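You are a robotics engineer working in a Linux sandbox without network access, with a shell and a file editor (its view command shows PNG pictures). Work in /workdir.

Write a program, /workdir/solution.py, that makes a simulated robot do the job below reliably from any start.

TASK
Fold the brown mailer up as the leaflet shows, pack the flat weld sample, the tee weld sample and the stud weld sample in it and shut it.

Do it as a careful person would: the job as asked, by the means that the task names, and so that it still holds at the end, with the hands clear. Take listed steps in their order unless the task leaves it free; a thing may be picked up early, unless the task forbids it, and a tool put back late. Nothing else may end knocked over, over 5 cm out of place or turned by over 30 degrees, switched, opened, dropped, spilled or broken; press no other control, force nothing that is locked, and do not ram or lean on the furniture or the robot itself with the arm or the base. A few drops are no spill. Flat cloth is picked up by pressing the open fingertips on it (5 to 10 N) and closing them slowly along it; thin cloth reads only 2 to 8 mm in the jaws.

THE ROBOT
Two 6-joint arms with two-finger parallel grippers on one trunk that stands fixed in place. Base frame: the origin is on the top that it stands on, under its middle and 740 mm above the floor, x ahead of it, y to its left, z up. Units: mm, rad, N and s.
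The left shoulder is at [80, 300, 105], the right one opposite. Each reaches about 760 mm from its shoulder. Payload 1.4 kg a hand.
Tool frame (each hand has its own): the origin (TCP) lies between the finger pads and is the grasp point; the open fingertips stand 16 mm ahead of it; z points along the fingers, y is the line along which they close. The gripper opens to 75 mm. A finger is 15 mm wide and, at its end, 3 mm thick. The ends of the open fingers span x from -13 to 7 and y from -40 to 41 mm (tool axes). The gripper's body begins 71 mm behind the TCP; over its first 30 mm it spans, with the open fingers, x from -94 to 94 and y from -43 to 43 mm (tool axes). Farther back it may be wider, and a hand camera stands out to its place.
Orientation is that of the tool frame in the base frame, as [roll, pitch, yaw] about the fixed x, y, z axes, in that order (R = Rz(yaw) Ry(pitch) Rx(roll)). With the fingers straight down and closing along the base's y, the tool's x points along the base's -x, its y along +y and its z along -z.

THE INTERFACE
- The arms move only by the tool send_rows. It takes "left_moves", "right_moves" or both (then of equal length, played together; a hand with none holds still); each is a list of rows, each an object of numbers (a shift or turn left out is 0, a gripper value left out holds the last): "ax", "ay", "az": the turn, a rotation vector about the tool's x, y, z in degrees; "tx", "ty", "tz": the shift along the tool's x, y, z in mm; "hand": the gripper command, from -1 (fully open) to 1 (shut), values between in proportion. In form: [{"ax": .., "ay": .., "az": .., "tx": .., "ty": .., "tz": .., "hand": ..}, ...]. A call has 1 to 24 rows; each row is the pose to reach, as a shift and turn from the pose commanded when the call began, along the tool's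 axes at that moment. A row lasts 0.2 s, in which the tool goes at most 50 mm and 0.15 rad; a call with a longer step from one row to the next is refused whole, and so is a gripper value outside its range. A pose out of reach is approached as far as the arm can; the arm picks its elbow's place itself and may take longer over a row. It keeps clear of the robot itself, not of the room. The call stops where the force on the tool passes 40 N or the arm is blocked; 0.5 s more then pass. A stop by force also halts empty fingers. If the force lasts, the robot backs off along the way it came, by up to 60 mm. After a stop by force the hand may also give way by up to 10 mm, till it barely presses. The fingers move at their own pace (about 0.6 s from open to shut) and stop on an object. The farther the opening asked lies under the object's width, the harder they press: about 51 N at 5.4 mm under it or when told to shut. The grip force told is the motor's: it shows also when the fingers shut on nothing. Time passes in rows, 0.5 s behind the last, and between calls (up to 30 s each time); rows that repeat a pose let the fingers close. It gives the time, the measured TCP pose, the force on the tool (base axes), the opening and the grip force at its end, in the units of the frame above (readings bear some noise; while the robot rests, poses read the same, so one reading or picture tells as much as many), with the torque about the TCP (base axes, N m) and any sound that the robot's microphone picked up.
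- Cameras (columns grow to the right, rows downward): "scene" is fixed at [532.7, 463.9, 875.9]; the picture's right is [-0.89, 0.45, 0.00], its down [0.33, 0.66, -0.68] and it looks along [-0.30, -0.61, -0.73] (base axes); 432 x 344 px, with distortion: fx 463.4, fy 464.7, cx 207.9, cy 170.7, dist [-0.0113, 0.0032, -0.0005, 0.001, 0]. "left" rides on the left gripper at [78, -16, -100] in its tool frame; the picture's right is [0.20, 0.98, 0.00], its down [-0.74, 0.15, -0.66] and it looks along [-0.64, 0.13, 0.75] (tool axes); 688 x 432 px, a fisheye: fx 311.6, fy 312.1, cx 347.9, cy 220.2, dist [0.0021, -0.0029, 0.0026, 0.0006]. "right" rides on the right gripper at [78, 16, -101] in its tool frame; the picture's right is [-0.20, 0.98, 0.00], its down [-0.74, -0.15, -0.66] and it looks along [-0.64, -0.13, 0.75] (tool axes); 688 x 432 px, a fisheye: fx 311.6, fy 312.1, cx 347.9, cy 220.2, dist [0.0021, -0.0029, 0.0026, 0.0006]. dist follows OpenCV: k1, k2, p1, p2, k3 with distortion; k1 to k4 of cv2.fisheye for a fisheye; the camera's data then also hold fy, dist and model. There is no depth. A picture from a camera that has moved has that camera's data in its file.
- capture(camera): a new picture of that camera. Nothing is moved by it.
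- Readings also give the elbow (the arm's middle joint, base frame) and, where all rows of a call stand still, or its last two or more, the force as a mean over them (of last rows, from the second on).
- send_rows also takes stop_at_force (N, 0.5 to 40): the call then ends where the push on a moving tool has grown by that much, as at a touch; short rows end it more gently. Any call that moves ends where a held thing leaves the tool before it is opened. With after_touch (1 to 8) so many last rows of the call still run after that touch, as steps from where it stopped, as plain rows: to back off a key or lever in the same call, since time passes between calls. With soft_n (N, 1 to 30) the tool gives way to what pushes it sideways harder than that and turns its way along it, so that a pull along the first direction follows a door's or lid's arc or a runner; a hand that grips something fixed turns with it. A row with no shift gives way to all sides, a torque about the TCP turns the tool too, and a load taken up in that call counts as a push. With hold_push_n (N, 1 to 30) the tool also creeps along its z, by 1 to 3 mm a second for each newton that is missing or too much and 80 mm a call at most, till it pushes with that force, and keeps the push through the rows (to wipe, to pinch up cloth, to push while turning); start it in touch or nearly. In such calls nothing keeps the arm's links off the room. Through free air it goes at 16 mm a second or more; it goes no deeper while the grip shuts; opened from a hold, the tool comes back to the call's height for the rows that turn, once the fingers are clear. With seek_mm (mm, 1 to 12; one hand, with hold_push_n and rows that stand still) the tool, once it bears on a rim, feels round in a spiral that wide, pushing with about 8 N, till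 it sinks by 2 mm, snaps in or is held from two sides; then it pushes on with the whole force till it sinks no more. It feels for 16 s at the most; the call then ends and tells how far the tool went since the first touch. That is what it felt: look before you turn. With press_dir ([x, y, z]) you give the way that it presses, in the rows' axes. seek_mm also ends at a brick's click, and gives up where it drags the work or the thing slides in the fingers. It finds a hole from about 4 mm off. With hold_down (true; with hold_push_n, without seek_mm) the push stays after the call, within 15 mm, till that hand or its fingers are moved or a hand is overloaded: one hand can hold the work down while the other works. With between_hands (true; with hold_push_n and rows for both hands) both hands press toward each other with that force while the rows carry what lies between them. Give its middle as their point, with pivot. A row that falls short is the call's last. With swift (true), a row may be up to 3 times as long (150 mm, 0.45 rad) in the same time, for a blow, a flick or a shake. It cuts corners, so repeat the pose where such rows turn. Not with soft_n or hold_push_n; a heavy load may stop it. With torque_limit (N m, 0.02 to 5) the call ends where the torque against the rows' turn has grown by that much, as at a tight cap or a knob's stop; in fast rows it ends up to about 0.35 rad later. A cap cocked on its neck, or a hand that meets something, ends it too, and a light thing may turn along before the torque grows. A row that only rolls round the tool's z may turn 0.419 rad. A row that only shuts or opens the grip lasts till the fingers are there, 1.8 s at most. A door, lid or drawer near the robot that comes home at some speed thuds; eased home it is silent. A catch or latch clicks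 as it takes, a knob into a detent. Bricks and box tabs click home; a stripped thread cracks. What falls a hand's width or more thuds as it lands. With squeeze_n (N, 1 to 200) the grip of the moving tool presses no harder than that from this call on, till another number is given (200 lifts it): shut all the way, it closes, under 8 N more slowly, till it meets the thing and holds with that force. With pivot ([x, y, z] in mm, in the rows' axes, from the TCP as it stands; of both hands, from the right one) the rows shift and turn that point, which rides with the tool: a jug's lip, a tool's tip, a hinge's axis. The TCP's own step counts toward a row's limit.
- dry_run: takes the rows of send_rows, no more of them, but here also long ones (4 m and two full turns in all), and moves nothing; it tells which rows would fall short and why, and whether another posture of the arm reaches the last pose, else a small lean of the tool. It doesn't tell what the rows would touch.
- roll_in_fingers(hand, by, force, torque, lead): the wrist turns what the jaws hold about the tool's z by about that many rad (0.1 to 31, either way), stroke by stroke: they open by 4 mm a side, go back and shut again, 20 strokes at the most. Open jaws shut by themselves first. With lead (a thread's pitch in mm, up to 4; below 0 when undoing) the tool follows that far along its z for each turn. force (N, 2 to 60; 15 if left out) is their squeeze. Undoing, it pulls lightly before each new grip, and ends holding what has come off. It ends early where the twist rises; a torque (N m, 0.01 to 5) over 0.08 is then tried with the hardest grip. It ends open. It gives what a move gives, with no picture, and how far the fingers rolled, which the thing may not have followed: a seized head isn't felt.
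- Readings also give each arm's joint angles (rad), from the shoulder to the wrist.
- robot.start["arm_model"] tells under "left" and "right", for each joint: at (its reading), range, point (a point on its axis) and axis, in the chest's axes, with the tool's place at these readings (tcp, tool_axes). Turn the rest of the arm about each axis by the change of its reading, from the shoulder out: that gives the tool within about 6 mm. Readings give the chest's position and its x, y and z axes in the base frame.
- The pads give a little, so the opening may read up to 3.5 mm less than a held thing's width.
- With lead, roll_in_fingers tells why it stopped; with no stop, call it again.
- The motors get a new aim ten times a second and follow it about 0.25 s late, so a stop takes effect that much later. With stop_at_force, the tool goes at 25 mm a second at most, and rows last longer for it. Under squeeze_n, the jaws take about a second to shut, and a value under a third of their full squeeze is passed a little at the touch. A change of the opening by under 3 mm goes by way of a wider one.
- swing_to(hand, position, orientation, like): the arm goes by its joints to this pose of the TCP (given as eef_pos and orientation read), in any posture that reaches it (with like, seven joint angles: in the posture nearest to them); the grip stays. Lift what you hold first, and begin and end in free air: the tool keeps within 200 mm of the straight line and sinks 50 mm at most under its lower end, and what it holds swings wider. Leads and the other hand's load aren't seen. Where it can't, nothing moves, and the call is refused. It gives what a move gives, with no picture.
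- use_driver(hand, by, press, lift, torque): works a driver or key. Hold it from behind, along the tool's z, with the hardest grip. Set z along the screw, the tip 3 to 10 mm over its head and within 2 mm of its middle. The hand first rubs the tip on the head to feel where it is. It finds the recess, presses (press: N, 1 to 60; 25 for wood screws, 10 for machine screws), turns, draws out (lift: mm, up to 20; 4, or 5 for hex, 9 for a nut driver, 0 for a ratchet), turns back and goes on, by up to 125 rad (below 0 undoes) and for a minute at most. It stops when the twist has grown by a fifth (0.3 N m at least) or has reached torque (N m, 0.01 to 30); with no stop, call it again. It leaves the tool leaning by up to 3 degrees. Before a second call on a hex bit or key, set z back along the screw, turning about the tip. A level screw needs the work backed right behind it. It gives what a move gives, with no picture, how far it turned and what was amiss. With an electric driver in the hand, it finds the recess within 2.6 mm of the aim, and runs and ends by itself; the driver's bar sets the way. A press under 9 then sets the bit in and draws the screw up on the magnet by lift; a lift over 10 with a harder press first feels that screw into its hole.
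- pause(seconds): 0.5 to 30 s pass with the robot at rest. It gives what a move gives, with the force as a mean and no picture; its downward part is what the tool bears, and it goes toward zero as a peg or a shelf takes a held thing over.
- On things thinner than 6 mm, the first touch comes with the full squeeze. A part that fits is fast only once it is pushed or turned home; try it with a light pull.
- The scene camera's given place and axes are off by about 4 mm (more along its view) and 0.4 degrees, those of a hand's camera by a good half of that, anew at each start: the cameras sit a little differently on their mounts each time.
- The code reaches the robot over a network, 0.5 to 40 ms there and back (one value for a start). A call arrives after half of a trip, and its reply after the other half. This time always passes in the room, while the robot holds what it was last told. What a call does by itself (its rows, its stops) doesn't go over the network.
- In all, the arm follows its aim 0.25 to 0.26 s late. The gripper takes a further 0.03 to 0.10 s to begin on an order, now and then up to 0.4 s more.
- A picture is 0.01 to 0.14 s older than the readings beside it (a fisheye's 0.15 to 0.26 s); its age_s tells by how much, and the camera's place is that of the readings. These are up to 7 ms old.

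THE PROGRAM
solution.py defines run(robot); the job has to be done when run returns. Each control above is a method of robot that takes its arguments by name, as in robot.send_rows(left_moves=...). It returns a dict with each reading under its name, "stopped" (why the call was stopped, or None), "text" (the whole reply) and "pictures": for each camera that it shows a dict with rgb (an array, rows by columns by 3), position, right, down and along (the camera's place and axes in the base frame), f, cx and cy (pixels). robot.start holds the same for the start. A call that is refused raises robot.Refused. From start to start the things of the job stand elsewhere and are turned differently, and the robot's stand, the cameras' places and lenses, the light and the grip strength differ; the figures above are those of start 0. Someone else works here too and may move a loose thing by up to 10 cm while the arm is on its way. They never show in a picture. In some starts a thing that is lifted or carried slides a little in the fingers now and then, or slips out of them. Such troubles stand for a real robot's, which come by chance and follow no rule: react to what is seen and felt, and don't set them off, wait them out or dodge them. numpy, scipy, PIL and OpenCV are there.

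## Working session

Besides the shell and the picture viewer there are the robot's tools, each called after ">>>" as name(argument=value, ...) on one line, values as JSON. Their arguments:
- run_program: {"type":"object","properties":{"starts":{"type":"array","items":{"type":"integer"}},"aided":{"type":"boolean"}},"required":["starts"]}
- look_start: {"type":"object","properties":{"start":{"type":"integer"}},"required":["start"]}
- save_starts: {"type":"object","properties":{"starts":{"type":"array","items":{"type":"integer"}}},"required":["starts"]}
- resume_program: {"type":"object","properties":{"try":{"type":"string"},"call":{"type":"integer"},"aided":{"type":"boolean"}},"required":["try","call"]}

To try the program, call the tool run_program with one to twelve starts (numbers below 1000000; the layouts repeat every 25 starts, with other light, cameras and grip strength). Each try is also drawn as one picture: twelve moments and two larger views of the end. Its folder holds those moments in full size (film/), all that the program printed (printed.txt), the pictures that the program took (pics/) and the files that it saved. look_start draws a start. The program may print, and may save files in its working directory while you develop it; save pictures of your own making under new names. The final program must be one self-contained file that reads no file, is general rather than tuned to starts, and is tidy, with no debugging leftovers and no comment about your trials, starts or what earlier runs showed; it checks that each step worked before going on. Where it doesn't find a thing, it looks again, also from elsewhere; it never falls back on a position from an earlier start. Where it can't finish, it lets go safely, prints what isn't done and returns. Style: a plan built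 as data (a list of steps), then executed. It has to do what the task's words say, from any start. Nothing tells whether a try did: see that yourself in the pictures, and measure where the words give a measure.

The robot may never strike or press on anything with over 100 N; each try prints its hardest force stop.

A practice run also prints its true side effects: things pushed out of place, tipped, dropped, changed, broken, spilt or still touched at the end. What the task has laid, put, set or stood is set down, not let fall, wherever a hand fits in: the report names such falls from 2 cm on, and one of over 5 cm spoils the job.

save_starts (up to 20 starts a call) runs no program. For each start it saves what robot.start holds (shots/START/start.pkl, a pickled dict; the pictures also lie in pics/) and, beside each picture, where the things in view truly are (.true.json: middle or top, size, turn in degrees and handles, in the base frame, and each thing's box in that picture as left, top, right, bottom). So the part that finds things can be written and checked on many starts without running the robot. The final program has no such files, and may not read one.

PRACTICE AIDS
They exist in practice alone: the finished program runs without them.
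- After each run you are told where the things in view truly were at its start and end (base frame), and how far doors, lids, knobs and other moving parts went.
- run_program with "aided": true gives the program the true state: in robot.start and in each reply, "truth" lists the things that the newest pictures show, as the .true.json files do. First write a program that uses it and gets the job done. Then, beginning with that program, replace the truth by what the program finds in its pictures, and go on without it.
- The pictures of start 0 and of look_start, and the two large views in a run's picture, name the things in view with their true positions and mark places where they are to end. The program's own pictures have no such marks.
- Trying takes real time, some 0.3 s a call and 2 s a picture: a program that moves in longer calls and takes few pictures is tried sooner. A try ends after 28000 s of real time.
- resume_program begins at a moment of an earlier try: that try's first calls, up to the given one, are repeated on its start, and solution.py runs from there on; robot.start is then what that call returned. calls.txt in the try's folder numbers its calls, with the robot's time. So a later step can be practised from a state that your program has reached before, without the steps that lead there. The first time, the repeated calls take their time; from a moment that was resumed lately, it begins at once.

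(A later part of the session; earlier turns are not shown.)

```bash
cd /workdir && cat src/i_shut.py src/y_plan.py src/e_z_samples.py
```

```text
    def fold_tuck(self, hand, side):
        """Grips the upright tuck flap from the side and rolls it over till its crease has set."""
        rig, sign = self.rig, -int(side + "1")

        def hold(angle=None):
            mailer = self.mailer.but({} if angle is None else {"tuck": angle, "lid": -angle / 20})
            return mailer.flap("tuck") @ pose((36, 54 * sign, 0), (-sind(12), -sign * cosd(12), 0), np.array([-1.0, 0, 0]))

        if self.mailer.angles["tuck"] > 62:
            return
        self.drag(FOR_TUCK)
        self.take_hold(hand, hold, 50, "tuck flap", blind=True)
        rig.move(hand, [hold(angle) for angle in np.linspace(self.mailer.angles["tuck"], 140, 8)[1:]], degrees=7.7)
        rig.wait(14)
        if not rig.arms[hand].gripping:
            raise Trouble("the tuck flap has slipped from the %s hand" % hand)
        rig.move(hand, [hold(angle) for angle in np.linspace(140, 84, 4)[1:]], degrees=7.7, rest=1)
        rig.grip(hand, 30)
        rig.move(hand, [hold(84) @ shift(z=-70)])
        self.eyes.expect("tuck", 77)
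        self.eyes.loosen(["lid"], 5)
        self.eyes.disturb(10, 3)
        self.eyes.look("scene")

    def fold_wing(self, hand, side):
        """Folds a wing in, far enough for it to pass inside the side wall."""
        if self.mailer.angles["wing" + side] > 80:
            return
        self.hold_front(other(hand), FOR_PACKING)
        for _ in range(3):
            self.curl_wing(hand, side)
            if self.mailer.angles["wing" + side] > 80:
                break
        self.let_go(other(hand))
        if self.mailer.angles["wing" + side] < 80:
            raise Trouble("the wing doesn't stay in")

    def curl_wing(self, hand, side):
        """Curls a wing far round between the jaws and holds it till its crease has set. The lid gives way to that."""
        rig, name, sign = self.rig, "wing" + side, int(side + "1")
        first = min(self.mailer.angles[name], 80) - 16

        def at(angle, given=1):
            given *= np.interp(angle, (45, 90), (1, 0.35))
            crease = between(self.mailer.crease(name), self.mailer.but({"back": 91, "lid": 5}).crease(name), given)
            return curl(crease @ shift(y=-13 * sign), angle, np.interp(angle, (50, 90), (38, 33)), -38 * sign, -1,
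                        np.interp(angle, (120, 147), (22, 0)))

        rig.make_way(hand, [at(angle)[0] for angle in (0, 90, 146)])
        self.approach(hand, lambda: at(first, 0)[0] @ shift(z=-50), at(first)[1], over=130)
        rig.move(hand, [at(first, 0)[0] @ shift(z=-36)], rest=1)
        rig.settle(hand)
        rig.move(hand, [at(first, 0)[0]], mm=15)
        for angles in ((0, 10, 20), (32, 44, 56), (68, 80, 90, 100)):
            if angles[0] > first:
                push = 3.5 * self.mailer.but({name: angles[-1]}).flap(name)[:3, 2]
                rig.move(hand, *zip(*map(at, angles)), push=push, mm=10, rest=1)
        rig.move(hand, *zip(*map(at, (112, 124, 136, 147, 154, 160))), mm=10, rest=1)
        rig.wait(14)
        rig.move(hand, *zip(*map(at, (130, 110, 90, 70))), mm=12)
        rig.move(hand, [at(70)[0] @ shift(z=-60)])
        self.eyes.expect_either({name: (92, 2.5)}, {name: (15, 6)})
        self.eyes.loosen(["lid", "back"], 4.1)
        self.eyes.disturb(4, 2)
        self.see(hand)

    def lower_lid(self, hand, sign):
        """Curls the tuck flap over and swings the lid down with it between the jaws, till the flap is inside."""
        rig = self.rig

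        def curling():
            back, lid, tuck = (self.mailer.angles[name] for name in ("back", "lid", "tuck"))
            return [over_lid(self.mailer, sign, back, lid, min(0, back + lid - 90), angle)
                    for angle in np.linspace(min(tuck, 100) - 9, 121, 6)]

        rig.make_way(hand, [curling()[0][0], over_lid(self.mailer, sign, 90, 73, 28)[0]])
        self.approach(hand, lambda: curling()[0][0] @ shift(z=-40), curling()[0][1], over=curling()[0][0][2, 3] + 25)
        rig.settle(hand)
        rig.move(hand, *zip(*curling()), mm=12, rest=1)
        mailer, back, lid = self.mailer, self.mailer.angles["back"], self.mailer.angles["lid"]
        self.eyes.expect_either(*LID_CASES)
        stops = [(back, lid, min(0, back + lid - 90)), (90, np.clip(lid + 12, 28, 60), 28), (90, max(52, lid + 14), 28),
                 (90, 73, 28)]
        for first, last in zip(stops, stops[1:]):
            rig.move(hand, *zip(*(over_lid(mailer, sign, *values) for values in np.linspace(first, last, 5)[1:])),
                     push=-3 * UP, mm=10, degrees=4, rest=1)
            rig.settle(hand, 3)
        rig.arms[hand].trim = np.zeros(6)
        upright = zip((71, 72, 74, 76, 76), np.linspace(36, 76, 5), np.linspace(72, 78, 5), (32, 34, 38, 44, 52))
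        rig.move(hand, *zip(*(on_lid(mailer, sign, 90, *values) for values in upright)), push=-4 * UP, degrees=4, rest=1)
        rig.settle(hand, 3)

    def press_lid(self, hand, sign):
        """Presses the lid home with a fingertip that stands over it, and holds it till its crease has set."""
        rig, mailer = self.rig, self.mailer
        forward = -2.5 * mailer.frame[:3, 1]
        rig.move(hand, *zip(*(on_lid(mailer, sign, 90, lid, lid, 76, 64) for lid in (78, 84, 90))), push=forward - 7 * UP,
                 mm=6, rest=1)
        rig.move(hand, [rig.arms[hand].goal], push=forward - 12 * UP, rest=1)
        rig.wait(20)
        rig.rise(hand, 165)
        self.eyes.expect_either(*LID_CASES)
        self.eyes.disturb(4, 2)
        self.see(hand)

    def shut(self, hand, side):
        """Shuts the lid with the wings and the tuck flap inside."""
        rig, sign = self.rig, int(side + "1")
        if self.mailer.angles["lid"] < 15:
            self.drag(FOR_LID, 18)
        if self.mailer.angles["lid"] < 62:
            self.lower_lid(hand, sign)
            self.press_lid(hand, sign)
        for _ in range(2):
            if 62 < self.mailer.angles["lid"] < 80:
                rig.travel(hand, shift(z=15) @ on_lid(self.mailer, sign, 90, 73, 73, 76, 64)[0], 64, over=130)
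                rig.settle(hand)
                self.press_lid(hand, sign)
        if self.mailer.angles["lid"] < 62:
            raise Trouble("the lid has sprung open")


# ---------------------------------------------------------------- the plan

# (what is done, the creases that may be anywhere if it fails, the action, its values)
PLAN = [
    ("find the mailer", [], Job.find_mailer),
    ("aim the right hand", [], Job.survey, "right"),
    ("aim the left hand", [], Job.survey, "left"),
    ("clear the flat sample away", [], Job.clear_away, "flat"),
    ("clear the tee sample away", [], Job.clear_away, "tee"),
    ("clear the stud sample away", [], Job.clear_away, "stud"),
    ("raise the front wall", ["front"], Job.raise_flap, "front", 55),
    ("square the front wall", ["front"], Job.raise_flap, "front", 80, FOR_FLAPS),
    ("raise the first side's edge", ["inner+"], Job.raise_flap, "inner+", 32, FOR_FLAPS),
    ("raise the second side's edge", ["inner-"], Job.raise_flap, "inner-", 32, FOR_FLAPS),
    ("fold the first back ear", ["back ear+"], Job.raise_flap, "back ear+", 82, FOR_FLAPS),
    ("fold the second back ear", ["back ear-"], Job.raise_flap, "back ear-", 82, FOR_FLAPS),
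    ("fold the first front ear", ["front ear+"], Job.fold_ear, "left", "+"),
    ("fold the second front ear", ["front ear-"], Job.fold_ear, "right", "-"),
    ("fold the back wall and one side", ["back", "outer-", "top-", "inner-"], Job.fold_side, "left", "-"),
    ("fold the other side", ["outer+", "top+", "inner+"], Job.fold_side, "right", "+"),
    ("pack the flat sample", [], Job.pack, "flat", 10, 31, 20),
    ("pack the tee sample", [], Job.pack, "tee", 41, -16, 0),
    ("pack the stud sample", [], Job.pack, "stud", -22, -16, 0),
    ("fold the tuck flap", ["lid", "tuck", "wing-"], Job.fold_tuck, "left", "-"),
    ("fold the first wing", ["wing-"], Job.fold_wing, "left", "-"),
    ("fold the second wing", ["wing+"], Job.fold_wing, "right", "+"),
    ("shut the lid", [], Job.shut, "right", "+"),
    ("take the hands away", [], Job.stand_clear),
]
ATTEMPTS = 4


def carry_out(job, what, loose, action, *values):
    """Does a step, if need be several times. Gives whether it worked."""
    for attempt in range(ATTEMPTS):
        try:
            if attempt:
                job.recover(loose)
            action(job, *values)
            return True
        except (Trouble, job.rig.robot.Refused) as trouble:
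            print("Trying to %s: %s." % (what, trouble))
    return False


def run(robot):
    job = Job(robot)
    for index, step in enumerate(PLAN):
        if not carry_out(job, *step):
            with suppress(Trouble, robot.Refused):
                job.stand_clear()
            print("Not done: " + "; ".join(step[0] for step in PLAN[index:]) + ".")
            return
    print("The mailer is folded, packed and shut.")

# ---------------------------------------------------------------- the samples
# Sample frames: origin under the middle, x along the bar, the tee's stem or the stud's shank, z up.

def block(x0, x1, half_width, z0, z1):
    return np.array([(x, y, z) for x in (x0, x1) for y in (-half_width, half_width) for z in (z0, z1)], float)


def rod(x0, x1, radius, z):
    return np.array([(x, radius * cosd(a), z + radius * sind(a)) for x in (x0, x1) for a in range(0, 360, 36)])


SOLIDS = {"flat": [block(-50, 50, 15, 0, 16)],
          "tee": [block(-22, -12, 25, 0, 18), block(-12, 22, 5, 0, 18)],
          "stud": [block(-29, -21, 19, 0, 21), rod(-21, 21, 6.5, 10.5), rod(21, 29, 10.5, 10.5)]}
# A sample that slips out of the fingers may land on its plate.
ON_END = {"tee": "tee on end", "stud": "stud on end"}
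for lying, sole in (("tee", (-22, 0, 9)), ("stud", (-29, 0, 10.5))):
    SOLIDS[ON_END[lying]] = [(solid - sole)[:, ::-1] for solid in SOLIDS[lying]]
# name: (width in the jaws, weight in N, where along it the jaws may take it)
SAMPLES = {"flat": (30, 3.7, (0, 28, -28)), "tee": (10, 1.2, (7,)), "stud": (13, 0.9, (0,))}
HOPELESS = 125  # how awkward a grasp may be at the most
PERIOD = {name: 360 if name in ON_END else 180 for name in SOLIDS}


def grasp(name, lean, roll, half, along):
    """The fingertips' pose in a sample's frame: leaning along it and across it, the sloping fingers clear of its ends."""
    across = SAMPLES[name][0]
    height = 4 + 5.5 * sind(lean) + abs(sind(roll)) * (across / 2 + 6)
    tip = turn(AHEAD, roll) @ pose((0, 0, 0), (-sind(lean), 0, -cosd(lean)), AHEAD)
    return shift(along, 0, height) @ turn(UP, half) @ shift(6.5 - lean / 3) @ tip


class Plan:
    """A picture laid flat on the table: where the table can be seen, and where something grey lies on it."""

    def __init__(self, view, camera, mailer, middle, half, cell, inside=False):
        self.eye, self.cell, steps = camera[:3, 3], cell, np.arange(-half, half + 1, cell)
        self.ground = np.stack(np.meshgrid(steps + middle[0], steps + middle[1], [0.0], indexing="ij"), -1)[:, :, 0]
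        at = view.pixels(apply(inverse(camera), self.ground))
        rgb = view.sample(view.smooth, at)
        grey, warmth = rgb.mean(2), rgb[..., 0] - rgb[..., 2]
        tint = warmth / (rgb[..., 0] + rgb[..., 2] + 20)
        seen = (view.sample(np.ones_like(view.grey), at) > 0.99) & (np.linalg.norm(at - view.middle, axis=2) < 335)
        seen &= np.linalg.norm(self.ground - self.eye, axis=2) < 2.6 * self.eye[2]
        seen &= (np.abs(np.abs(self.ground[..., :2]) - FOOT[0]) > FOOT[1]).any(2) | (self.ground[..., 0] < 0)
        if inside:
            seen &= (np.abs(apply(inverse(mailer.frame), self.ground))[..., :2] < (84, 54)).all(2)
        points = self.ground[seen] + CARD * UP
        seen[seen] = ~shadowed(view.blockers + (0, 0, 0, 2.5), self.eye, points) & ~covered(mailer.panels, self.eye, points)
        warm = np.percentile(tint[seen], 75) if inside and seen.any() else view.warm
        self.seen, self.wood = seen, seen & (tint > warm - 0.07)
        usual = [self.around(values) for values in (warmth, tint, grey)]
        self.light = grey / usual[2].clip(8)
        paler = (usual[1] - tint - 0.025) / 0.04
        paler = paler - 0.6 if inside else np.minimum(paler, (0.8 - warmth / usual[0].clip(8)) / 0.25)
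        self.metal = np.float32(np.maximum(paler, (0.58 - self.light) / 0.14).clip(0, 1) * seen)
        self.odd = 0.4 * self.metal if inside else np.float32(np.where(seen, np.maximum(self.metal, ~self.wood), 0.5))
        self.inside = inside

    def around(self, values):
        """The mean of some values over the wood and card nearby."""
        n = int(120 / self.cell) | 1
        weights = np.float32(self.wood) + 1e-4
        return cv2.blur(values * weights, (n, n)) / cv2.blur(weights, (n, n))

    def blobs(self, most):
        """The middles of small grey things, the clearest first."""
        score = cv2.GaussianBlur(self.metal, (0, 0), 10 / self.cell) - cv2.GaussianBlur(self.odd, (0, 0), 36 / self.cell)
        peaks = (score > 0.14) & (score == cv2.dilate(score, np.ones((int(75 / self.cell),) * 2, np.uint8)))
        return self.ground[peaks][np.argsort(-score[peaks])[:most]]

    def blank_out(self, name, place):
        """Leaves out a sample whose place is known."""
        shape = cv2.dilate(self.shape(name, np.array(place)), np.ones((3, 3), np.uint8))
        i, j = np.round((place[:2] - self.ground[0, 0, :2]) / self.cell).astype(int) - len(shape) // 2
        for image in (self.metal, self.odd):
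            image[i:i + len(shape), j:j + len(shape)] *= 1 - shape

    def shape(self, name, place):
        """A sample's outline as the camera would show it, in a square about its place."""
        half, n = 76, int(76 / self.cell)
        mask = np.zeros((2 * n + 1, 2 * n + 1), np.uint8)
        for solid in SOLIDS[name]:
            rays = apply(planar(*place), solid) - self.eye
            flat = (self.eye - rays * self.eye[2] / rays[:, 2:])[:, :2] - place[:2]
            cv2.fillConvexPoly(mask, cv2.convexHull(np.int32(8 * (flat[:, ::-1] + half) / self.cell)), 1, shift=3)
        return mask

    def match(self, name, places):
        """Slides a sample's outlines over the plan. Gives how well the best one fits, and its place."""
        best, ones = [], [np.ones((int(2 * mm / self.cell) | 1,) * 2, np.uint8) for mm in (3, 12)]
        for place in places:
            inside = self.shape(name, np.array(place))
            near, far = (cv2.dilate(inside, kernel) for kernel in ones)
            hit, stray = (cv2.matchTemplate(image, np.float32(mask), cv2.TM_CCORR)
                          for image, mask in ((self.metal, inside), (self.odd, 1.5 * far - near - 0.5 * inside)))
            fit, n = hit / (inside.sum() + stray), len(inside)
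            i, j = np.unravel_index(fit.argmax(), fit.shape)
            light = np.percentile(self.light[i:i + n, j:j + n][inside > 0], 70)
            unlike = {"flat": light - 0.85, "tee": 0.6 - light, "stud": light - 0.65}[name.split()[0]] * (not self.inside)
            best.append((fit[i, j] - max(0, unlike) - 0.04 * (name not in SAMPLES),
                         (*self.ground[i + n // 2, j + n // 2, :2], place[2])))
        return max(best)


def footprint(name, place, margin=0):
    """Points that cover a sample's place on the table."""
    x, y = np.abs(np.vstack(SOLIDS[name])[:, :2]).max(0) + margin
    return apply(planar(*place), [(a, b, 0) for a in np.linspace(-x, x, 7) for b in (-y, 0, y)])
```

```bash
cd /workdir && cat src/f_eyes.py
```

```text
def make_marks():
    """Points along the flat blank's edges: (panel, panel across the edge or -1, x, y, outward x, outward y)."""
    names, marks = list(PANELS), []
    shapes = [np.float32(PANELS[name][3]) for name in names]
    for index, shape in enumerate(shapes):
        corners = shape if cv2.contourArea(shape, True) > 0 else shape[::-1]
        for a, b in zip(corners, np.roll(corners, -1, 0)):
            n, along = int(np.linalg.norm(b - a) / 5), unit(b - a)
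            out = np.array([along[1], -along[0]])
            for point in (a + (b - a) * (i + 0.5) / n for i in range(n)):
                across = next((k for k, outline in enumerate(shapes) if k != index
                               and cv2.pointPolygonTest(outline, tuple(point + 3.5 * out), False) >= 0), -1)
                if across < 0 or PANELS[names[across]][0] != names[index]:
                    marks.append((index, across, *point, *out))
    return np.array(marks)


def outline(mailer):
    """Where the marks now are."""
    flat = np.c_[MARKS[:, 2:4], np.full(len(MARKS), CARD / 2), np.ones(len(MARKS))]
    return np.einsum("nij,nj->ni", mailer.panels[OWNER, :3], flat)


def covered(frames, eye, points):
    """Which points the mailer's panels, in these frames, hide from an eye."""
    hidden = np.zeros(len(points), bool)
    for name, flat in zip(PANELS, np.linalg.inv(frames)):
        start, ends = apply(flat, eye), apply(flat, points)
        part = (CARD / 2 - start[2]) / (ends[:, 2] - start[2] + 1e-9)
        met = (start + part[:, None] * (ends - start))[:, :2]
        inside = (met @ HULLS[name][:, :2].T + HULLS[name][:, 2]).max(1) < 1.5
        hidden |= inside & (part > 0) & (part < 1) & (np.abs(ends[:, 2] - CARD / 2) > 2.5)
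    return hidden


def shadowed(spheres, eye, points):
    """Which points these spheres hide from an eye."""
    middles = spheres[:, :3] - eye
    clear = np.linalg.norm(middles, axis=1) > spheres[:, 3] + 22
    lengths = np.linalg.norm(points - eye, axis=1)[:, None]
    reach = (points - eye) / lengths @ middles[clear].T
    miss = (middles[clear] ** 2).sum(1) - reach ** 2
    return ((reach > 0) & (reach < lengths) & (miss < (spheres[clear, 3] + 1.5) ** 2)).any(1)


def nudge(values):
    """A small shift (mm) and turn (degrees) as a frame."""
    return rigid(rotation(np.radians(values[3:])), values[:3])


def twist(point, axis):
    """Turn and shift at the origin for one degree about an axis."""
    return np.radians(np.r_[axis, np.cross(point, axis)])


def nudges(frame):
    """The twists that go with a nudge's six values in a frame."""
    axes = frame[:3, :3].T
    return np.vstack([np.c_[0 * axes, axes], [twist(frame[:3, 3], axis) for axis in axes]])


MARKS = make_marks()
OWNER, ACROSS = MARKS[:, 0].astype(int), MARKS[:, 1].astype(int)
IS_CREASE = np.array([k >= 0 and PANELS[list(PANELS)[i]][0] == list(PANELS)[k] for i, k in zip(OWNER, ACROSS)])
HANGS_ON = np.array([[hinge in lineage(name) for hinge in HINGES] for name in PANELS])

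# What the pictures tell, and how well it is known beforehand (mm, degrees).
UNKNOWNS = {"place": [30, 30, 8], "angles": [0.2] * len(HINGES), "scene": [4] * 3 + [0.4] * 3,
            "shake": [0.3] * 3 + [0.07] * 3}
for side in HANDS:
    UNKNOWNS |= {side: [2] * 3 + [0.25] * 3, side + " joints": [1, 1, 1, 2.7, 2.7, 2.7],
                 side + " play": [0.05, 0.05, 0.05, 0.2, 0.2, 0.2], side + " footing": [50] * 3 + [0.3, 0.4, 0.01]}
FOOTING_PITCH = -0.9
TABLE = (300, 0), 720  # middle and half size of the square that is searched for samples
ENDS = np.cumsum([len(spread) for spread in UNKNOWNS.values()])
PART = {name: np.arange(end - len(spread), end) for (name, spread), end in zip(UNKNOWNS.items(), ENDS)}


class Eyes:
    """A Kalman filter over the mailer's place and folds and the arms' and cameras' errors, fed by edges."""

    def __init__(self, rig):
        self.rig = rig
        self.state = np.zeros(ENDS[-1])
        self.doubt = np.diag(np.concatenate(list(UNKNOWNS.values())) ** 2)
        self.posture = {hand: arm.joints for hand, arm in rig.arms.items()}
        self.random = np.random.default_rng(0)
        self.last, self.sightings, self.packed = None, {name: [] for name in SAMPLES}, {}
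        self.table = np.zeros((2 * TABLE[1] // 5 + 1,) * 2)
        self.support, self.noted, self.cases, self.warm = 0, 0, [], {}
        for hand, arm in rig.arms.items():
            self.state[PART[hand + " footing"][4]] = FOOTING_PITCH
            tcp, twists = self.tool(hand)
            self.measure(arm.tcp[:3, 3] - tcp[:3, 3], (np.cross(twists[:, :3], tcp[:3, 3]) + twists[:, 3:]).T, 1.5)
        self.tell_arms()

    @property
    def mailer(self):
        return Mailer(self.state[PART["place"]], dict(zip(HINGES, self.state[PART["angles"]])))

    def forget(self, indices, values, spreads):
        self.state[indices] = values
        self.doubt[indices, :] = self.doubt[:, indices] = 0
        self.doubt[indices, indices] = np.square(spreads)

    def measure(self, misses, moves, noise):
        """Takes in measurements, given how far the state misses them and how each unknown moves them."""
        gain = self.doubt @ moves.T @ np.linalg.inv(moves @ self.doubt @ moves.T + noise ** 2 * np.eye(len(misses)))
        self.state += gain @ misses
        self.doubt -= gain @ moves @ self.doubt

    def expect(self, name, angle, spread=8):
        """A crease has been worked and should now stand at about this angle."""
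        self.forget([PART["angles"][HINGES.index(name)]], angle, spread)

    def expect_either(self, *cases):
        """A hand's next look decides between cases, each {crease: (angle, spread)}. Till then the first is taken."""
        self.cases = cases
        for name, values in cases[0].items():
            self.expect(name, *values)

    def loosen(self, names, spread):
        """These creases may have given a little."""
        for index in (PART["angles"][HINGES.index(name)] for name in names):
            self.doubt[index, index] += spread ** 2

    def spread(self, name):
        index = PART["angles"][HINGES.index(name)]
        return np.sqrt(self.doubt[index, index])

    def disturb(self, mm=3, degrees=1.2):
        """The mailer has been touched, so it may have slid."""
        self.doubt[PART["place"], PART["place"]] += np.square([mm, mm, degrees])

    def carried(self, motion, mm=4, degrees=2):
        """The mailer has gone along with a hand."""
        frame, place = motion @ self.mailer.frame, self.mailer.place
        yaw = np.degrees(np.arctan2(frame[1, 0], frame[0, 0]))
        self.state[PART["place"]] = *frame[:2, 3], place[2] + wrap(yaw - place[2])
        self.disturb(mm, degrees)

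    def tool(self, hand):
        """The tool's true frame, and how each unknown moves it."""
        arm, twists = self.rig.arms[hand], np.zeros((len(self.state), 6))
        errors = np.radians(self.state[PART[hand + " joints"]] + self.state[PART[hand + " play"]])
        tcp, points, axes = arm.chain(arm.joints + errors + arm.sag(arm.joints))
        footing = nudge(self.state[PART[hand + " footing"]])
        twists[PART[hand + " joints"]] = twists[PART[hand + " play"]] = list(map(twist, apply(footing, points), axes))
        twists[PART[hand + " footing"]] = nudges(footing)
        return footing @ tcp, twists

    def camera(self, view, name):
        """The camera's true frame, and how each unknown moves it."""
        frame, twists = view.given, np.zeros((len(self.state), 6))
        if name in HANDS:
            tcp, twists = self.tool(name)
            frame = tcp @ inverse(self.rig.arms[name].tcp) @ frame
        frame = frame @ nudge(self.state[PART[name]] + self.state[PART["shake"]])
        twists[PART[name]] = twists[PART["shake"]] = nudges(frame)
        return frame, twists

    def edges(self, view, name, panels=np.ones(len(PANELS), bool)):
        """The mailer's edges that should show: points, their pixels and how the unknowns move these."""
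        mailer, (camera, twists) = self.mailer, self.camera(view, name)
        frames, eye = mailer.panels, camera[:3, 3]
        own, next_to = frames[OWNER], frames[ACROSS]
        flat = np.c_[MARKS[:, 2:4], np.full(len(MARKS), CARD / 2), np.ones(len(MARKS))]
        points, beside = (np.einsum("nij,nj->ni", f, flat)[:, :3] for f in (own, next_to))
        out, face = np.einsum("nij,nj->ni", own[:, :3, :2], MARKS[:, 4:]), own[:, :3, 2]
        along, sight = np.cross(face, out), eye - points
        front, next_front = (np.sign((sight * f[:, :3, 2]).sum(1))[:, None] for f in (own, next_to))
        bend = np.degrees(np.arccos((face * next_to[:, :3, 2]).sum(1).clip(-1, 1)))
        narrow = np.array([panel[:3] in ("top", "inn") for panel in PANELS])[OWNER]
        scored = IS_CREASE & (bend < 10) & (front[:, 0] > 0) & ~narrow
        folded = IS_CREASE & (bend > 30)
        cut = ~IS_CREASE & ((ACROSS < 0) | (np.linalg.norm(points - beside, axis=1) > 6))
        thick = cut & ((sight * out).sum(1) > 0)
        lift = np.where(folded[:, None], (front * face + next_front * next_to[:, :3, 2]) * 0.75, front * face)
        points = points + CARD / 2 * lift * ~thick[:, None]

        def pixels(p):
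            return view.pixels(apply(inverse(camera), p))

        at = pixels(points)
        flow = np.stack([pixels(points + step) - at for step in np.eye(3)], -1)
        tangent = np.einsum("nij,nj->ni", flow, along)
        scale = view.focus[0] / np.linalg.norm(sight, axis=1)
        normals = tangent[:, ::-1] * (1, -1) / np.linalg.norm(tangent, axis=1)[:, None]
        pull = np.einsum("ni,nij->nj", normals, flow)
        widths = thick * CARD * np.abs((pull * face).sum(1)) + scored * 6 * np.abs((pull * out).sum(1))
        shown = ((scored & (widths > 3) | folded | cut) & (view.sample(view.usable, at) > 0.9) & (points[:, 2] > -1)
                 & (np.linalg.norm(tangent, axis=1) > 0.35 * scale) & panels[OWNER])
        for side in "+-":
            if mailer.angles["top" + side] + mailer.angles["inner" + side] > 150:
                shown &= ~np.isin(OWNER, [list(PANELS).index(wall + " ear" + side) for wall in ("front", "back")])
                shown &= ~(cut & (OWNER == list(PANELS).index("inner" + side)))
        shown[shown] = ~covered(frames, eye, points[shown]) & ~shadowed(view.blockers, eye, points[shown])
        wrench = np.c_[np.cross(points, pull), pull]
        moves = -wrench @ twists.T
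        moves[:, PART["place"]] = np.c_[pull[:, :2], wrench @ twist(mailer.frame[:3, 3], UP)]
        creases = [mailer.crease(hinge) for hinge in HINGES]
        moves[:, PART["angles"]] = wrench @ np.array([twist(c[:3, 3], -c[:3, 1]) for c in creases]).T * HANGS_ON[OWNER]
        noise = np.hypot(0.7, scale * np.select([cut, scored], [0.4, 0.7], 1.2))
        return SimpleNamespace(**{key: value[shown] for key, value in dict(
            points=points, out=out, at=at, normals=normals, widths=widths, scored=scored, cut=cut, moves=moves,
            noise=noise, owner=OWNER).items()})

    @staticmethod
    def matches(view, edges, windows):
        """For each edge point the four strongest edges across it: their offsets in pixels and strengths."""
        offsets = np.arange(-windows.max() - 1, windows.max() + 1.1, 0.5)
        normals = edges.normals[:, None]
        line = edges.at[:, None] + normals * offsets[:, None]
        half = normals * np.maximum(edges.widths, 2)[:, None, None] / 2

        tangents = normals[..., ::-1] * (1, -1)

        def slope(pixels, blur):
            return sum(view.slope(pixels + k * tangents, normals, blur) for k in (-2, 0, 2)) / 3

        def band(fall, rise):
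            return np.sqrt(np.maximum(-fall, 0) * np.maximum(rise, 0))

        step = np.abs(slope(line, 0.9)) / 0.1
        score = band(slope(line - half, 2.5), slope(line + half, 2.5))
        flutes = np.sort([band(*(view.slope(line + side * 0.8 * half + k * tangents, normals, 0.9) for side in (-1, 1)))
                          for k in (-4, -2, 0, 2, 4)], axis=0)[-2] / np.where(edges.widths < 3, 0.07, 0.14)[:, None]
        thick = np.maximum(flutes, np.minimum(step, np.where(edges.widths < 3, 1.2, 0.5)[:, None]))
        strength = np.where(edges.scored[:, None], np.minimum(score / 0.022, 1 + score),
                            np.where(edges.widths[:, None] > 1, thick, step)) * view.sample(view.usable, line)
        peaks = (strength >= maximum_filter1d(strength, 7)) & (strength > 0.45) & (np.abs(offsets) < windows[:, None])
        best = np.argsort(-strength * peaks, axis=1)[:, :4]
        return offsets[best], np.take_along_axis(np.minimum(strength, 1.3) / 1.3 * peaks, best, 1)

    def roughly(self, view, name, prior, share):
        """Draws many guesses at the unknowns and closes in on those that put most edges on edges."""
        edges = self.edges(view, name)
        values, vectors = np.linalg.eigh(self.doubt)
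        root = vectors * np.sqrt(values.clip(1e-9))
        _, sizes, ways = np.linalg.svd(edges.moves @ root, full_matrices=False)
        ways = ways[:max(1, (sizes > 5).sum())].T
        effect = np.float32(edges.moves @ root @ ways)
        lead = ways.T @ np.linalg.solve(root, self.state - prior)
        offsets, strengths = map(np.float32, self.matches(
            view, edges, (3 * share * np.linalg.norm(effect, axis=1) + 4).clip(0, 70)))
        guesses = self.random.normal(0, 1.2 * share, (2500, ways.shape[1]))
        for _ in range(7):
            moved = np.float32(guesses) @ effect.T
            blur = np.maximum(0.3 * moved.std(0), 1.5)
            fit = np.max([s / (1 + ((moved - o) / blur) ** 2) for o, s in zip(offsets.T, strengths.T)], 0)
            order = np.argsort(((guesses + lead) ** 2).sum(1) - fit.sum(1))[:40]
            best = guesses[order]
            guesses = best[self.random.integers(0, 40, 900) * self.random.integers(1, 41, 900) // 40]
            guesses = guesses + self.random.normal(0, 0.6 / np.sqrt(40), (900, 40)) @ (best - best.mean(0))
        self.state += root @ ways @ best[:10].mean(0)

    def swing(self, view, name, hinge, prior):
        """Tries a crease at all its likely angles and keeps the one that puts most edges on edges."""
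        index, spread = PART["angles"][HINGES.index(hinge)], self.spread(hinge)
        loose = [k for k, h in enumerate(HINGES) if self.spread(h) > 4 and h not in lineage(hinge)]
        counted = HANGS_ON[:, HINGES.index(hinge)] & ~HANGS_ON[:, loose].any(1)
        best = []
        for angle in prior[index] + np.arange(-3.5 * spread, 3.5 * spread, 2.5):
            self.state[index] = angle
            edges = self.edges(view, name, counted)
            support = -((angle - prior[index]) / spread) ** 2 / 2
            if len(edges.at):
                offsets, strengths = self.matches(view, edges, 3 * edges.noise + 1)
                support += np.sum((strengths / (1 + (offsets / (2 * edges.noise[:, None])) ** 2)).max(1) - 0.3)
            best.append((support, angle))
        self.state[index] = max(best)[1]

    def finely(self, view, name, prior, window):
        """One robust least-squares step. Gives the edges, which of them were found, and the new doubt."""
        edges = self.edges(view, name)
        offsets, strengths = self.matches(view, edges, window * edges.noise + 1)
        nearest = (strengths / (1 + (offsets / window) ** 2)).argmax(1)[:, None]
        offsets, strengths = (np.take_along_axis(a, nearest, 1)[:, 0] for a in (offsets, strengths))
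        known, step = np.linalg.inv(self.doubt), np.zeros(len(prior))
        for slack in (window / 2, window / 3, 1):
            misses = (offsets - edges.moves @ step) / edges.noise
            weights = strengths / (1 + (misses / slack) ** 2) ** 2
            share = np.bincount(edges.owner, np.abs(misses) + 9 * (strengths == 0) < 2 * slack)[edges.owner]
            weights *= (share > 0.45 * np.bincount(edges.owner)[edges.owner] + 2) / (2 * edges.noise) ** 2
            doubt = np.linalg.inv(known + edges.moves.T * weights @ edges.moves)
            step = doubt @ (edges.moves.T @ (weights * offsets) + known @ (prior - self.state))
        self.state += step
        return edges, (strengths > 0) & (np.abs(misses) < 1.5), (doubt + doubt.T) / 2

    def fit(self, view, name, prior, share=1.0):
        """Fits the mailer to a picture. Gives False, and is back at the prior, where it doesn't match."""
        loose = [hinge for hinge in HINGES if self.spread(hinge) > 4]
        stages = [(self.roughly, prior, share), (self.roughly, prior, 0.35 * share)]
        stages += [(self.swing, hinge, prior) for hinge in loose]
        for stage, *values in stages + [(self.finely, prior, window) for window in (5, 3, 2.5)]:
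            if len(self.edges(view, name).at) < 30:
                self.state = prior
                return False
            result = stage(view, name, *values)
        edges, found, doubt = result
        self.support = found.sum() - 1.5 * (~found).sum()
        if np.average(found, weights=1 + 2 * edges.cut) < 0.66:
            self.state = prior
            return False
        self.doubt = doubt
        return True

    def search(self, view, name, mm, degrees):
        """Looks for the mailer far from where it was, in a plan view of the picture."""
        camera, mailer, cell = self.camera(view, name)[0], self.mailer, 3
        points = outline(mailer)
        along = np.einsum("nij,nj->ni", mailer.panels[OWNER, :3, :2], MARKS[:, :3:-1] * (-1, 1))
        use = ((ACROSS < 0) | IS_CREASE & (points[:, 2] > 20)) & (np.abs(along[:, 2]) < 0.3)
        use &= ~covered(mailer.panels, camera[:3, 3], points)
        arms, along, layers = (points - mailer.frame[:3, 3])[use], along[use], np.round(points[use, 2] / 12)
        n, margin = mm // cell, 310 // cell
        steps = np.arange(-n - margin, n + margin + 1) * cell
        ground = np.stack(np.meshgrid(steps + mailer.place[0], steps + mailer.place[1], indexing="ij"), -1)
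        maps = {}
        for layer in np.unique(layers):
            plane = np.dstack([ground, np.full(ground.shape[:2], 12 * layer + 2)])
            at = view.pixels(apply(inverse(camera), plane))
            level = cv2.GaussianBlur(view.sample(view.level, at), (0, 0), 0.9)
            usable = cv2.erode(view.sample(view.usable, at), np.ones((5, 5), np.uint8))
            dx, dy = np.gradient(level)
            for k in range(12):
                across, lengthwise = (np.abs(dx * cosd(15 * k + a) + dy * sind(15 * k + a)) for a in (90, 0))
                edge = np.float32(np.minimum((across - lengthwise) / 0.04, 1).clip(0) * usable)
                edge = cv2.dilate(edge, np.ones((3, 3), np.uint8))
                maps[layer, k] = edge - cv2.blur(edge, (15, 15))
        best = []
        for yaw in np.arange(-degrees, degrees + 1, 3):
            cells = np.round(apply(turn(UP, yaw), arms)[:, :2] / cell).astype(int) + margin
            bins = np.round((np.degrees(np.arctan2(along[:, 1], along[:, 0])) + yaw) / 15).astype(int) % 12
            score = sum(maps[layer, k][i:i + 2 * n + 1, j:j + 2 * n + 1]
                        for (i, j), layer, k in list(zip(cells, layers, bins))[::2])
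            i, j = np.unravel_index(score.argmax(), score.shape)
            best.append((score.max(), (i - n) * cell, (j - n) * cell, yaw))
        return mailer.place + max(best)[1:]

    def locate(self, view, name, mm, degrees):
        """Fits the mailer after a wide search. A small shift is put down to the camera, a large one has to fit well."""
        state, doubt = self.state.copy(), self.doubt.copy()
        place = self.search(view, name, mm, degrees)
        self.state[PART["place"]] = place
        moves = self.edges(view, name).moves
        seen = moves @ (self.state - state)
        step = np.linalg.solve(np.linalg.inv(doubt) + moves.T @ moves / 900, moves.T @ seen / 900)
        strain = step @ np.linalg.solve(doubt, step) + np.sum((seen - moves @ step) ** 2) / 900
        near = strain < (50 if self.unaimed(name) else 16)
        if near:
            self.state, prior = state + step, state
        else:
            self.forget(PART["place"], place, [30, 30, 8])
            prior = self.state.copy()
        if self.fit(view, name, prior, 0.5 if self.unaimed(name) else 0.25) and (near or self.support > 30):
            return True
        self.state, self.doubt = state, doubt
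        return False

    def unaimed(self, name):
        return name in HANDS and np.trace(self.doubt[np.ix_(*[PART[name + " joints"]] * 2)]) > 18

    def see_fingers(self, view, hand):
        """Learns from the open fingertips' pixels how the camera sits on its hand."""
        arm = self.rig.arms[hand]
        for sign in (-1, 1):
            tip = apply(inverse(view.given) @ arm.tcp, (6.5, sign * (arm.width / 2 + 1.5), 15.5))
            mount = self.state[PART[hand]]
            at = [view.pixels(apply(inverse(nudge(mount + step)), tip)) for step in np.vstack([np.zeros(6), np.eye(6)])]
            seen = view.fingertip(at[0])
            if seen is not None:
                moves = np.zeros((2, len(self.state)))
                moves[:, PART[hand]] = (at[1:] - at[0]).T
                self.measure(seen - at[0], moves, 0.7)

    def age(self, name):
        """Lets the passing errors fade as the arm moves, and the folded creases creep."""
        self.forget(PART["shake"], 0, UNKNOWNS["shake"])
        bent = PART["angles"][np.abs(self.state[PART["angles"]]) > 3]
        self.doubt[bent, bent] += 1
        if name in HANDS:
            joints, play = self.rig.arms[name].joints, PART[name + " play"]
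            kept = np.exp(-np.linalg.norm(joints - self.posture[name]) / 0.8)
            self.posture[name] = joints
            self.state[play] *= kept
            self.doubt[play, :] *= kept
            self.doubt[:, play] *= kept
            self.doubt[play, play] += (1 - kept ** 2) * np.square(UNKNOWNS[name + " play"])

    def tell_arms(self):
        self.rig.mailer = self.mailer
        for hand, arm in self.rig.arms.items():
            before = arm.tip()
            arm.offsets = np.radians(self.state[PART[hand + " joints"]] + self.state[PART[hand + " play"]])
            arm.footing = nudge(self.state[PART[hand + " footing"]])
            arm.goal = arm.tip() @ inverse(before) @ arm.goal

    def take(self, name):
        """A new picture. The table's colour in it is held near what that camera showed while the mailer lay flat."""
        self.rig.wait(0.5)
        self.age(name)
        view = View(self.rig.robot.capture(camera=name)["pictures"][name], self.rig.spheres())
        if name not in self.warm or self.mailer.angles["front"] < 5:
            self.warm[name] = max(view.warm, self.warm.get(name, 0))
        view.warm = np.clip(view.warm, self.warm[name] - 0.03, self.warm[name])
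        return view

    def look(self, name):
        """Takes a picture and fits the mailer to it. Gives whether that worked."""
        view = self.take(name)
        prior, fits = (self.state, self.doubt), []
        for case in self.cases if self.cases and name in HANDS else [{}]:
            self.state, self.doubt = map(np.copy, prior)
            for crease, values in case.items():
                self.expect(crease, *values)
            if not self.unaimed(name) and self.fit(view, name, self.state.copy()) or self.locate(view, name, 120, 30):
                fits.append((self.support, self.state, self.doubt))
        self.state, self.doubt = max(fits, key=lambda fit: fit[0])[1:] if fits else prior
        if fits and name in HANDS:
            self.cases = []
        self.tell_arms()
        self.last = view, self.camera(view, name)[0]
        return bool(fits)

    def glance(self, name):
        """Takes a picture for the samples alone."""
        view = self.take(name)
        self.tell_arms()
        self.last = view, self.camera(view, name)[0]

    def plan(self, middle, half, cell, inside=False):
        return Plan(*self.last, self.mailer, middle, half, cell, inside)

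    def samples_in(self, plan):
        """The samples that a plan of the last picture shows, as {name: (fit, place)}."""
        found = {}
        for x, y, _ in plan.blobs(5):
            rough = self.plan((x, y), 110, 2)
            fit, place, name = max((*rough.match(name, [(x, y, yaw) for yaw in range(0, PERIOD[name], 15)]), name)
                                   for name in self.sightings)
            if fit > 0.45:
                fit, place = self.plan(place, 84, 1).match(name, [np.add(place, (0, 0, a)) for a in range(-10, 11, 2)])
                found[name] = max((fit, place), found.get(name, (0,)))
        return found

    def note_table(self):
        """Notes the samples and the free table in the last picture."""
        plan = self.plan(*TABLE, 5)
        self.table += plan.seen * np.where(plan.odd < 0.3, 1, -1)
        self.noted += 1
        for name, sighting in self.samples_in(plan).items():
            self.sightings[name].append(sighting)

    def sample(self, name):
        """Where one clear sighting, or several that agree, put a sample; else None."""
        seen = self.sightings.get(name, [])
        weight, _, place = max([(sum(f - 0.45 for f, p in seen if distance(p, place) < 30), fit, place)
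                                for fit, place in seen], default=(0, 0, None))
        return place if weight > 0.3 else None

    def sample_inside(self, name):
        """Where in the mailer's frame the last picture shows a sample on its floor; else None."""
        x, y, yaw = self.mailer.place
        plan = self.plan((x, y), 170, 2, True)
        for known in set(self.packed) - {name}:
            plan.blank_out(known, self.on_table(self.packed[known]))
        fit, place = plan.match(name, [(x, y, yaw + a) for a in range(0, PERIOD[name], 10)])
        return (*apply(inverse(self.mailer.frame), (*place[:2], 0))[:2], place[2] - yaw) if fit > 0.45 else None

    def on_table(self, place):
        """A place in the mailer's frame, as one on the table."""
        return np.r_[apply(self.mailer.frame, (*place[:2], 0))[:2], place[2] + self.mailer.place[2]]

    def free(self, points):
        """How far points are from all that isn't bare table. The longer the search, the wider a patch passes as glare."""
        i, j = np.moveaxis(np.round((points[..., :2] - TABLE[0] + TABLE[1]) / 5).astype(int), -1, 0)
        glare = np.ones((np.clip(self.noted - 3, 5, 17) | 1,) * 2, np.uint8)
        bare = cv2.morphologyEx(np.uint8(self.table > 0), cv2.MORPH_CLOSE, glare)
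        return 5 * cv2.distanceTransform(bare, cv2.DIST_L2, 3)[i, j]
```

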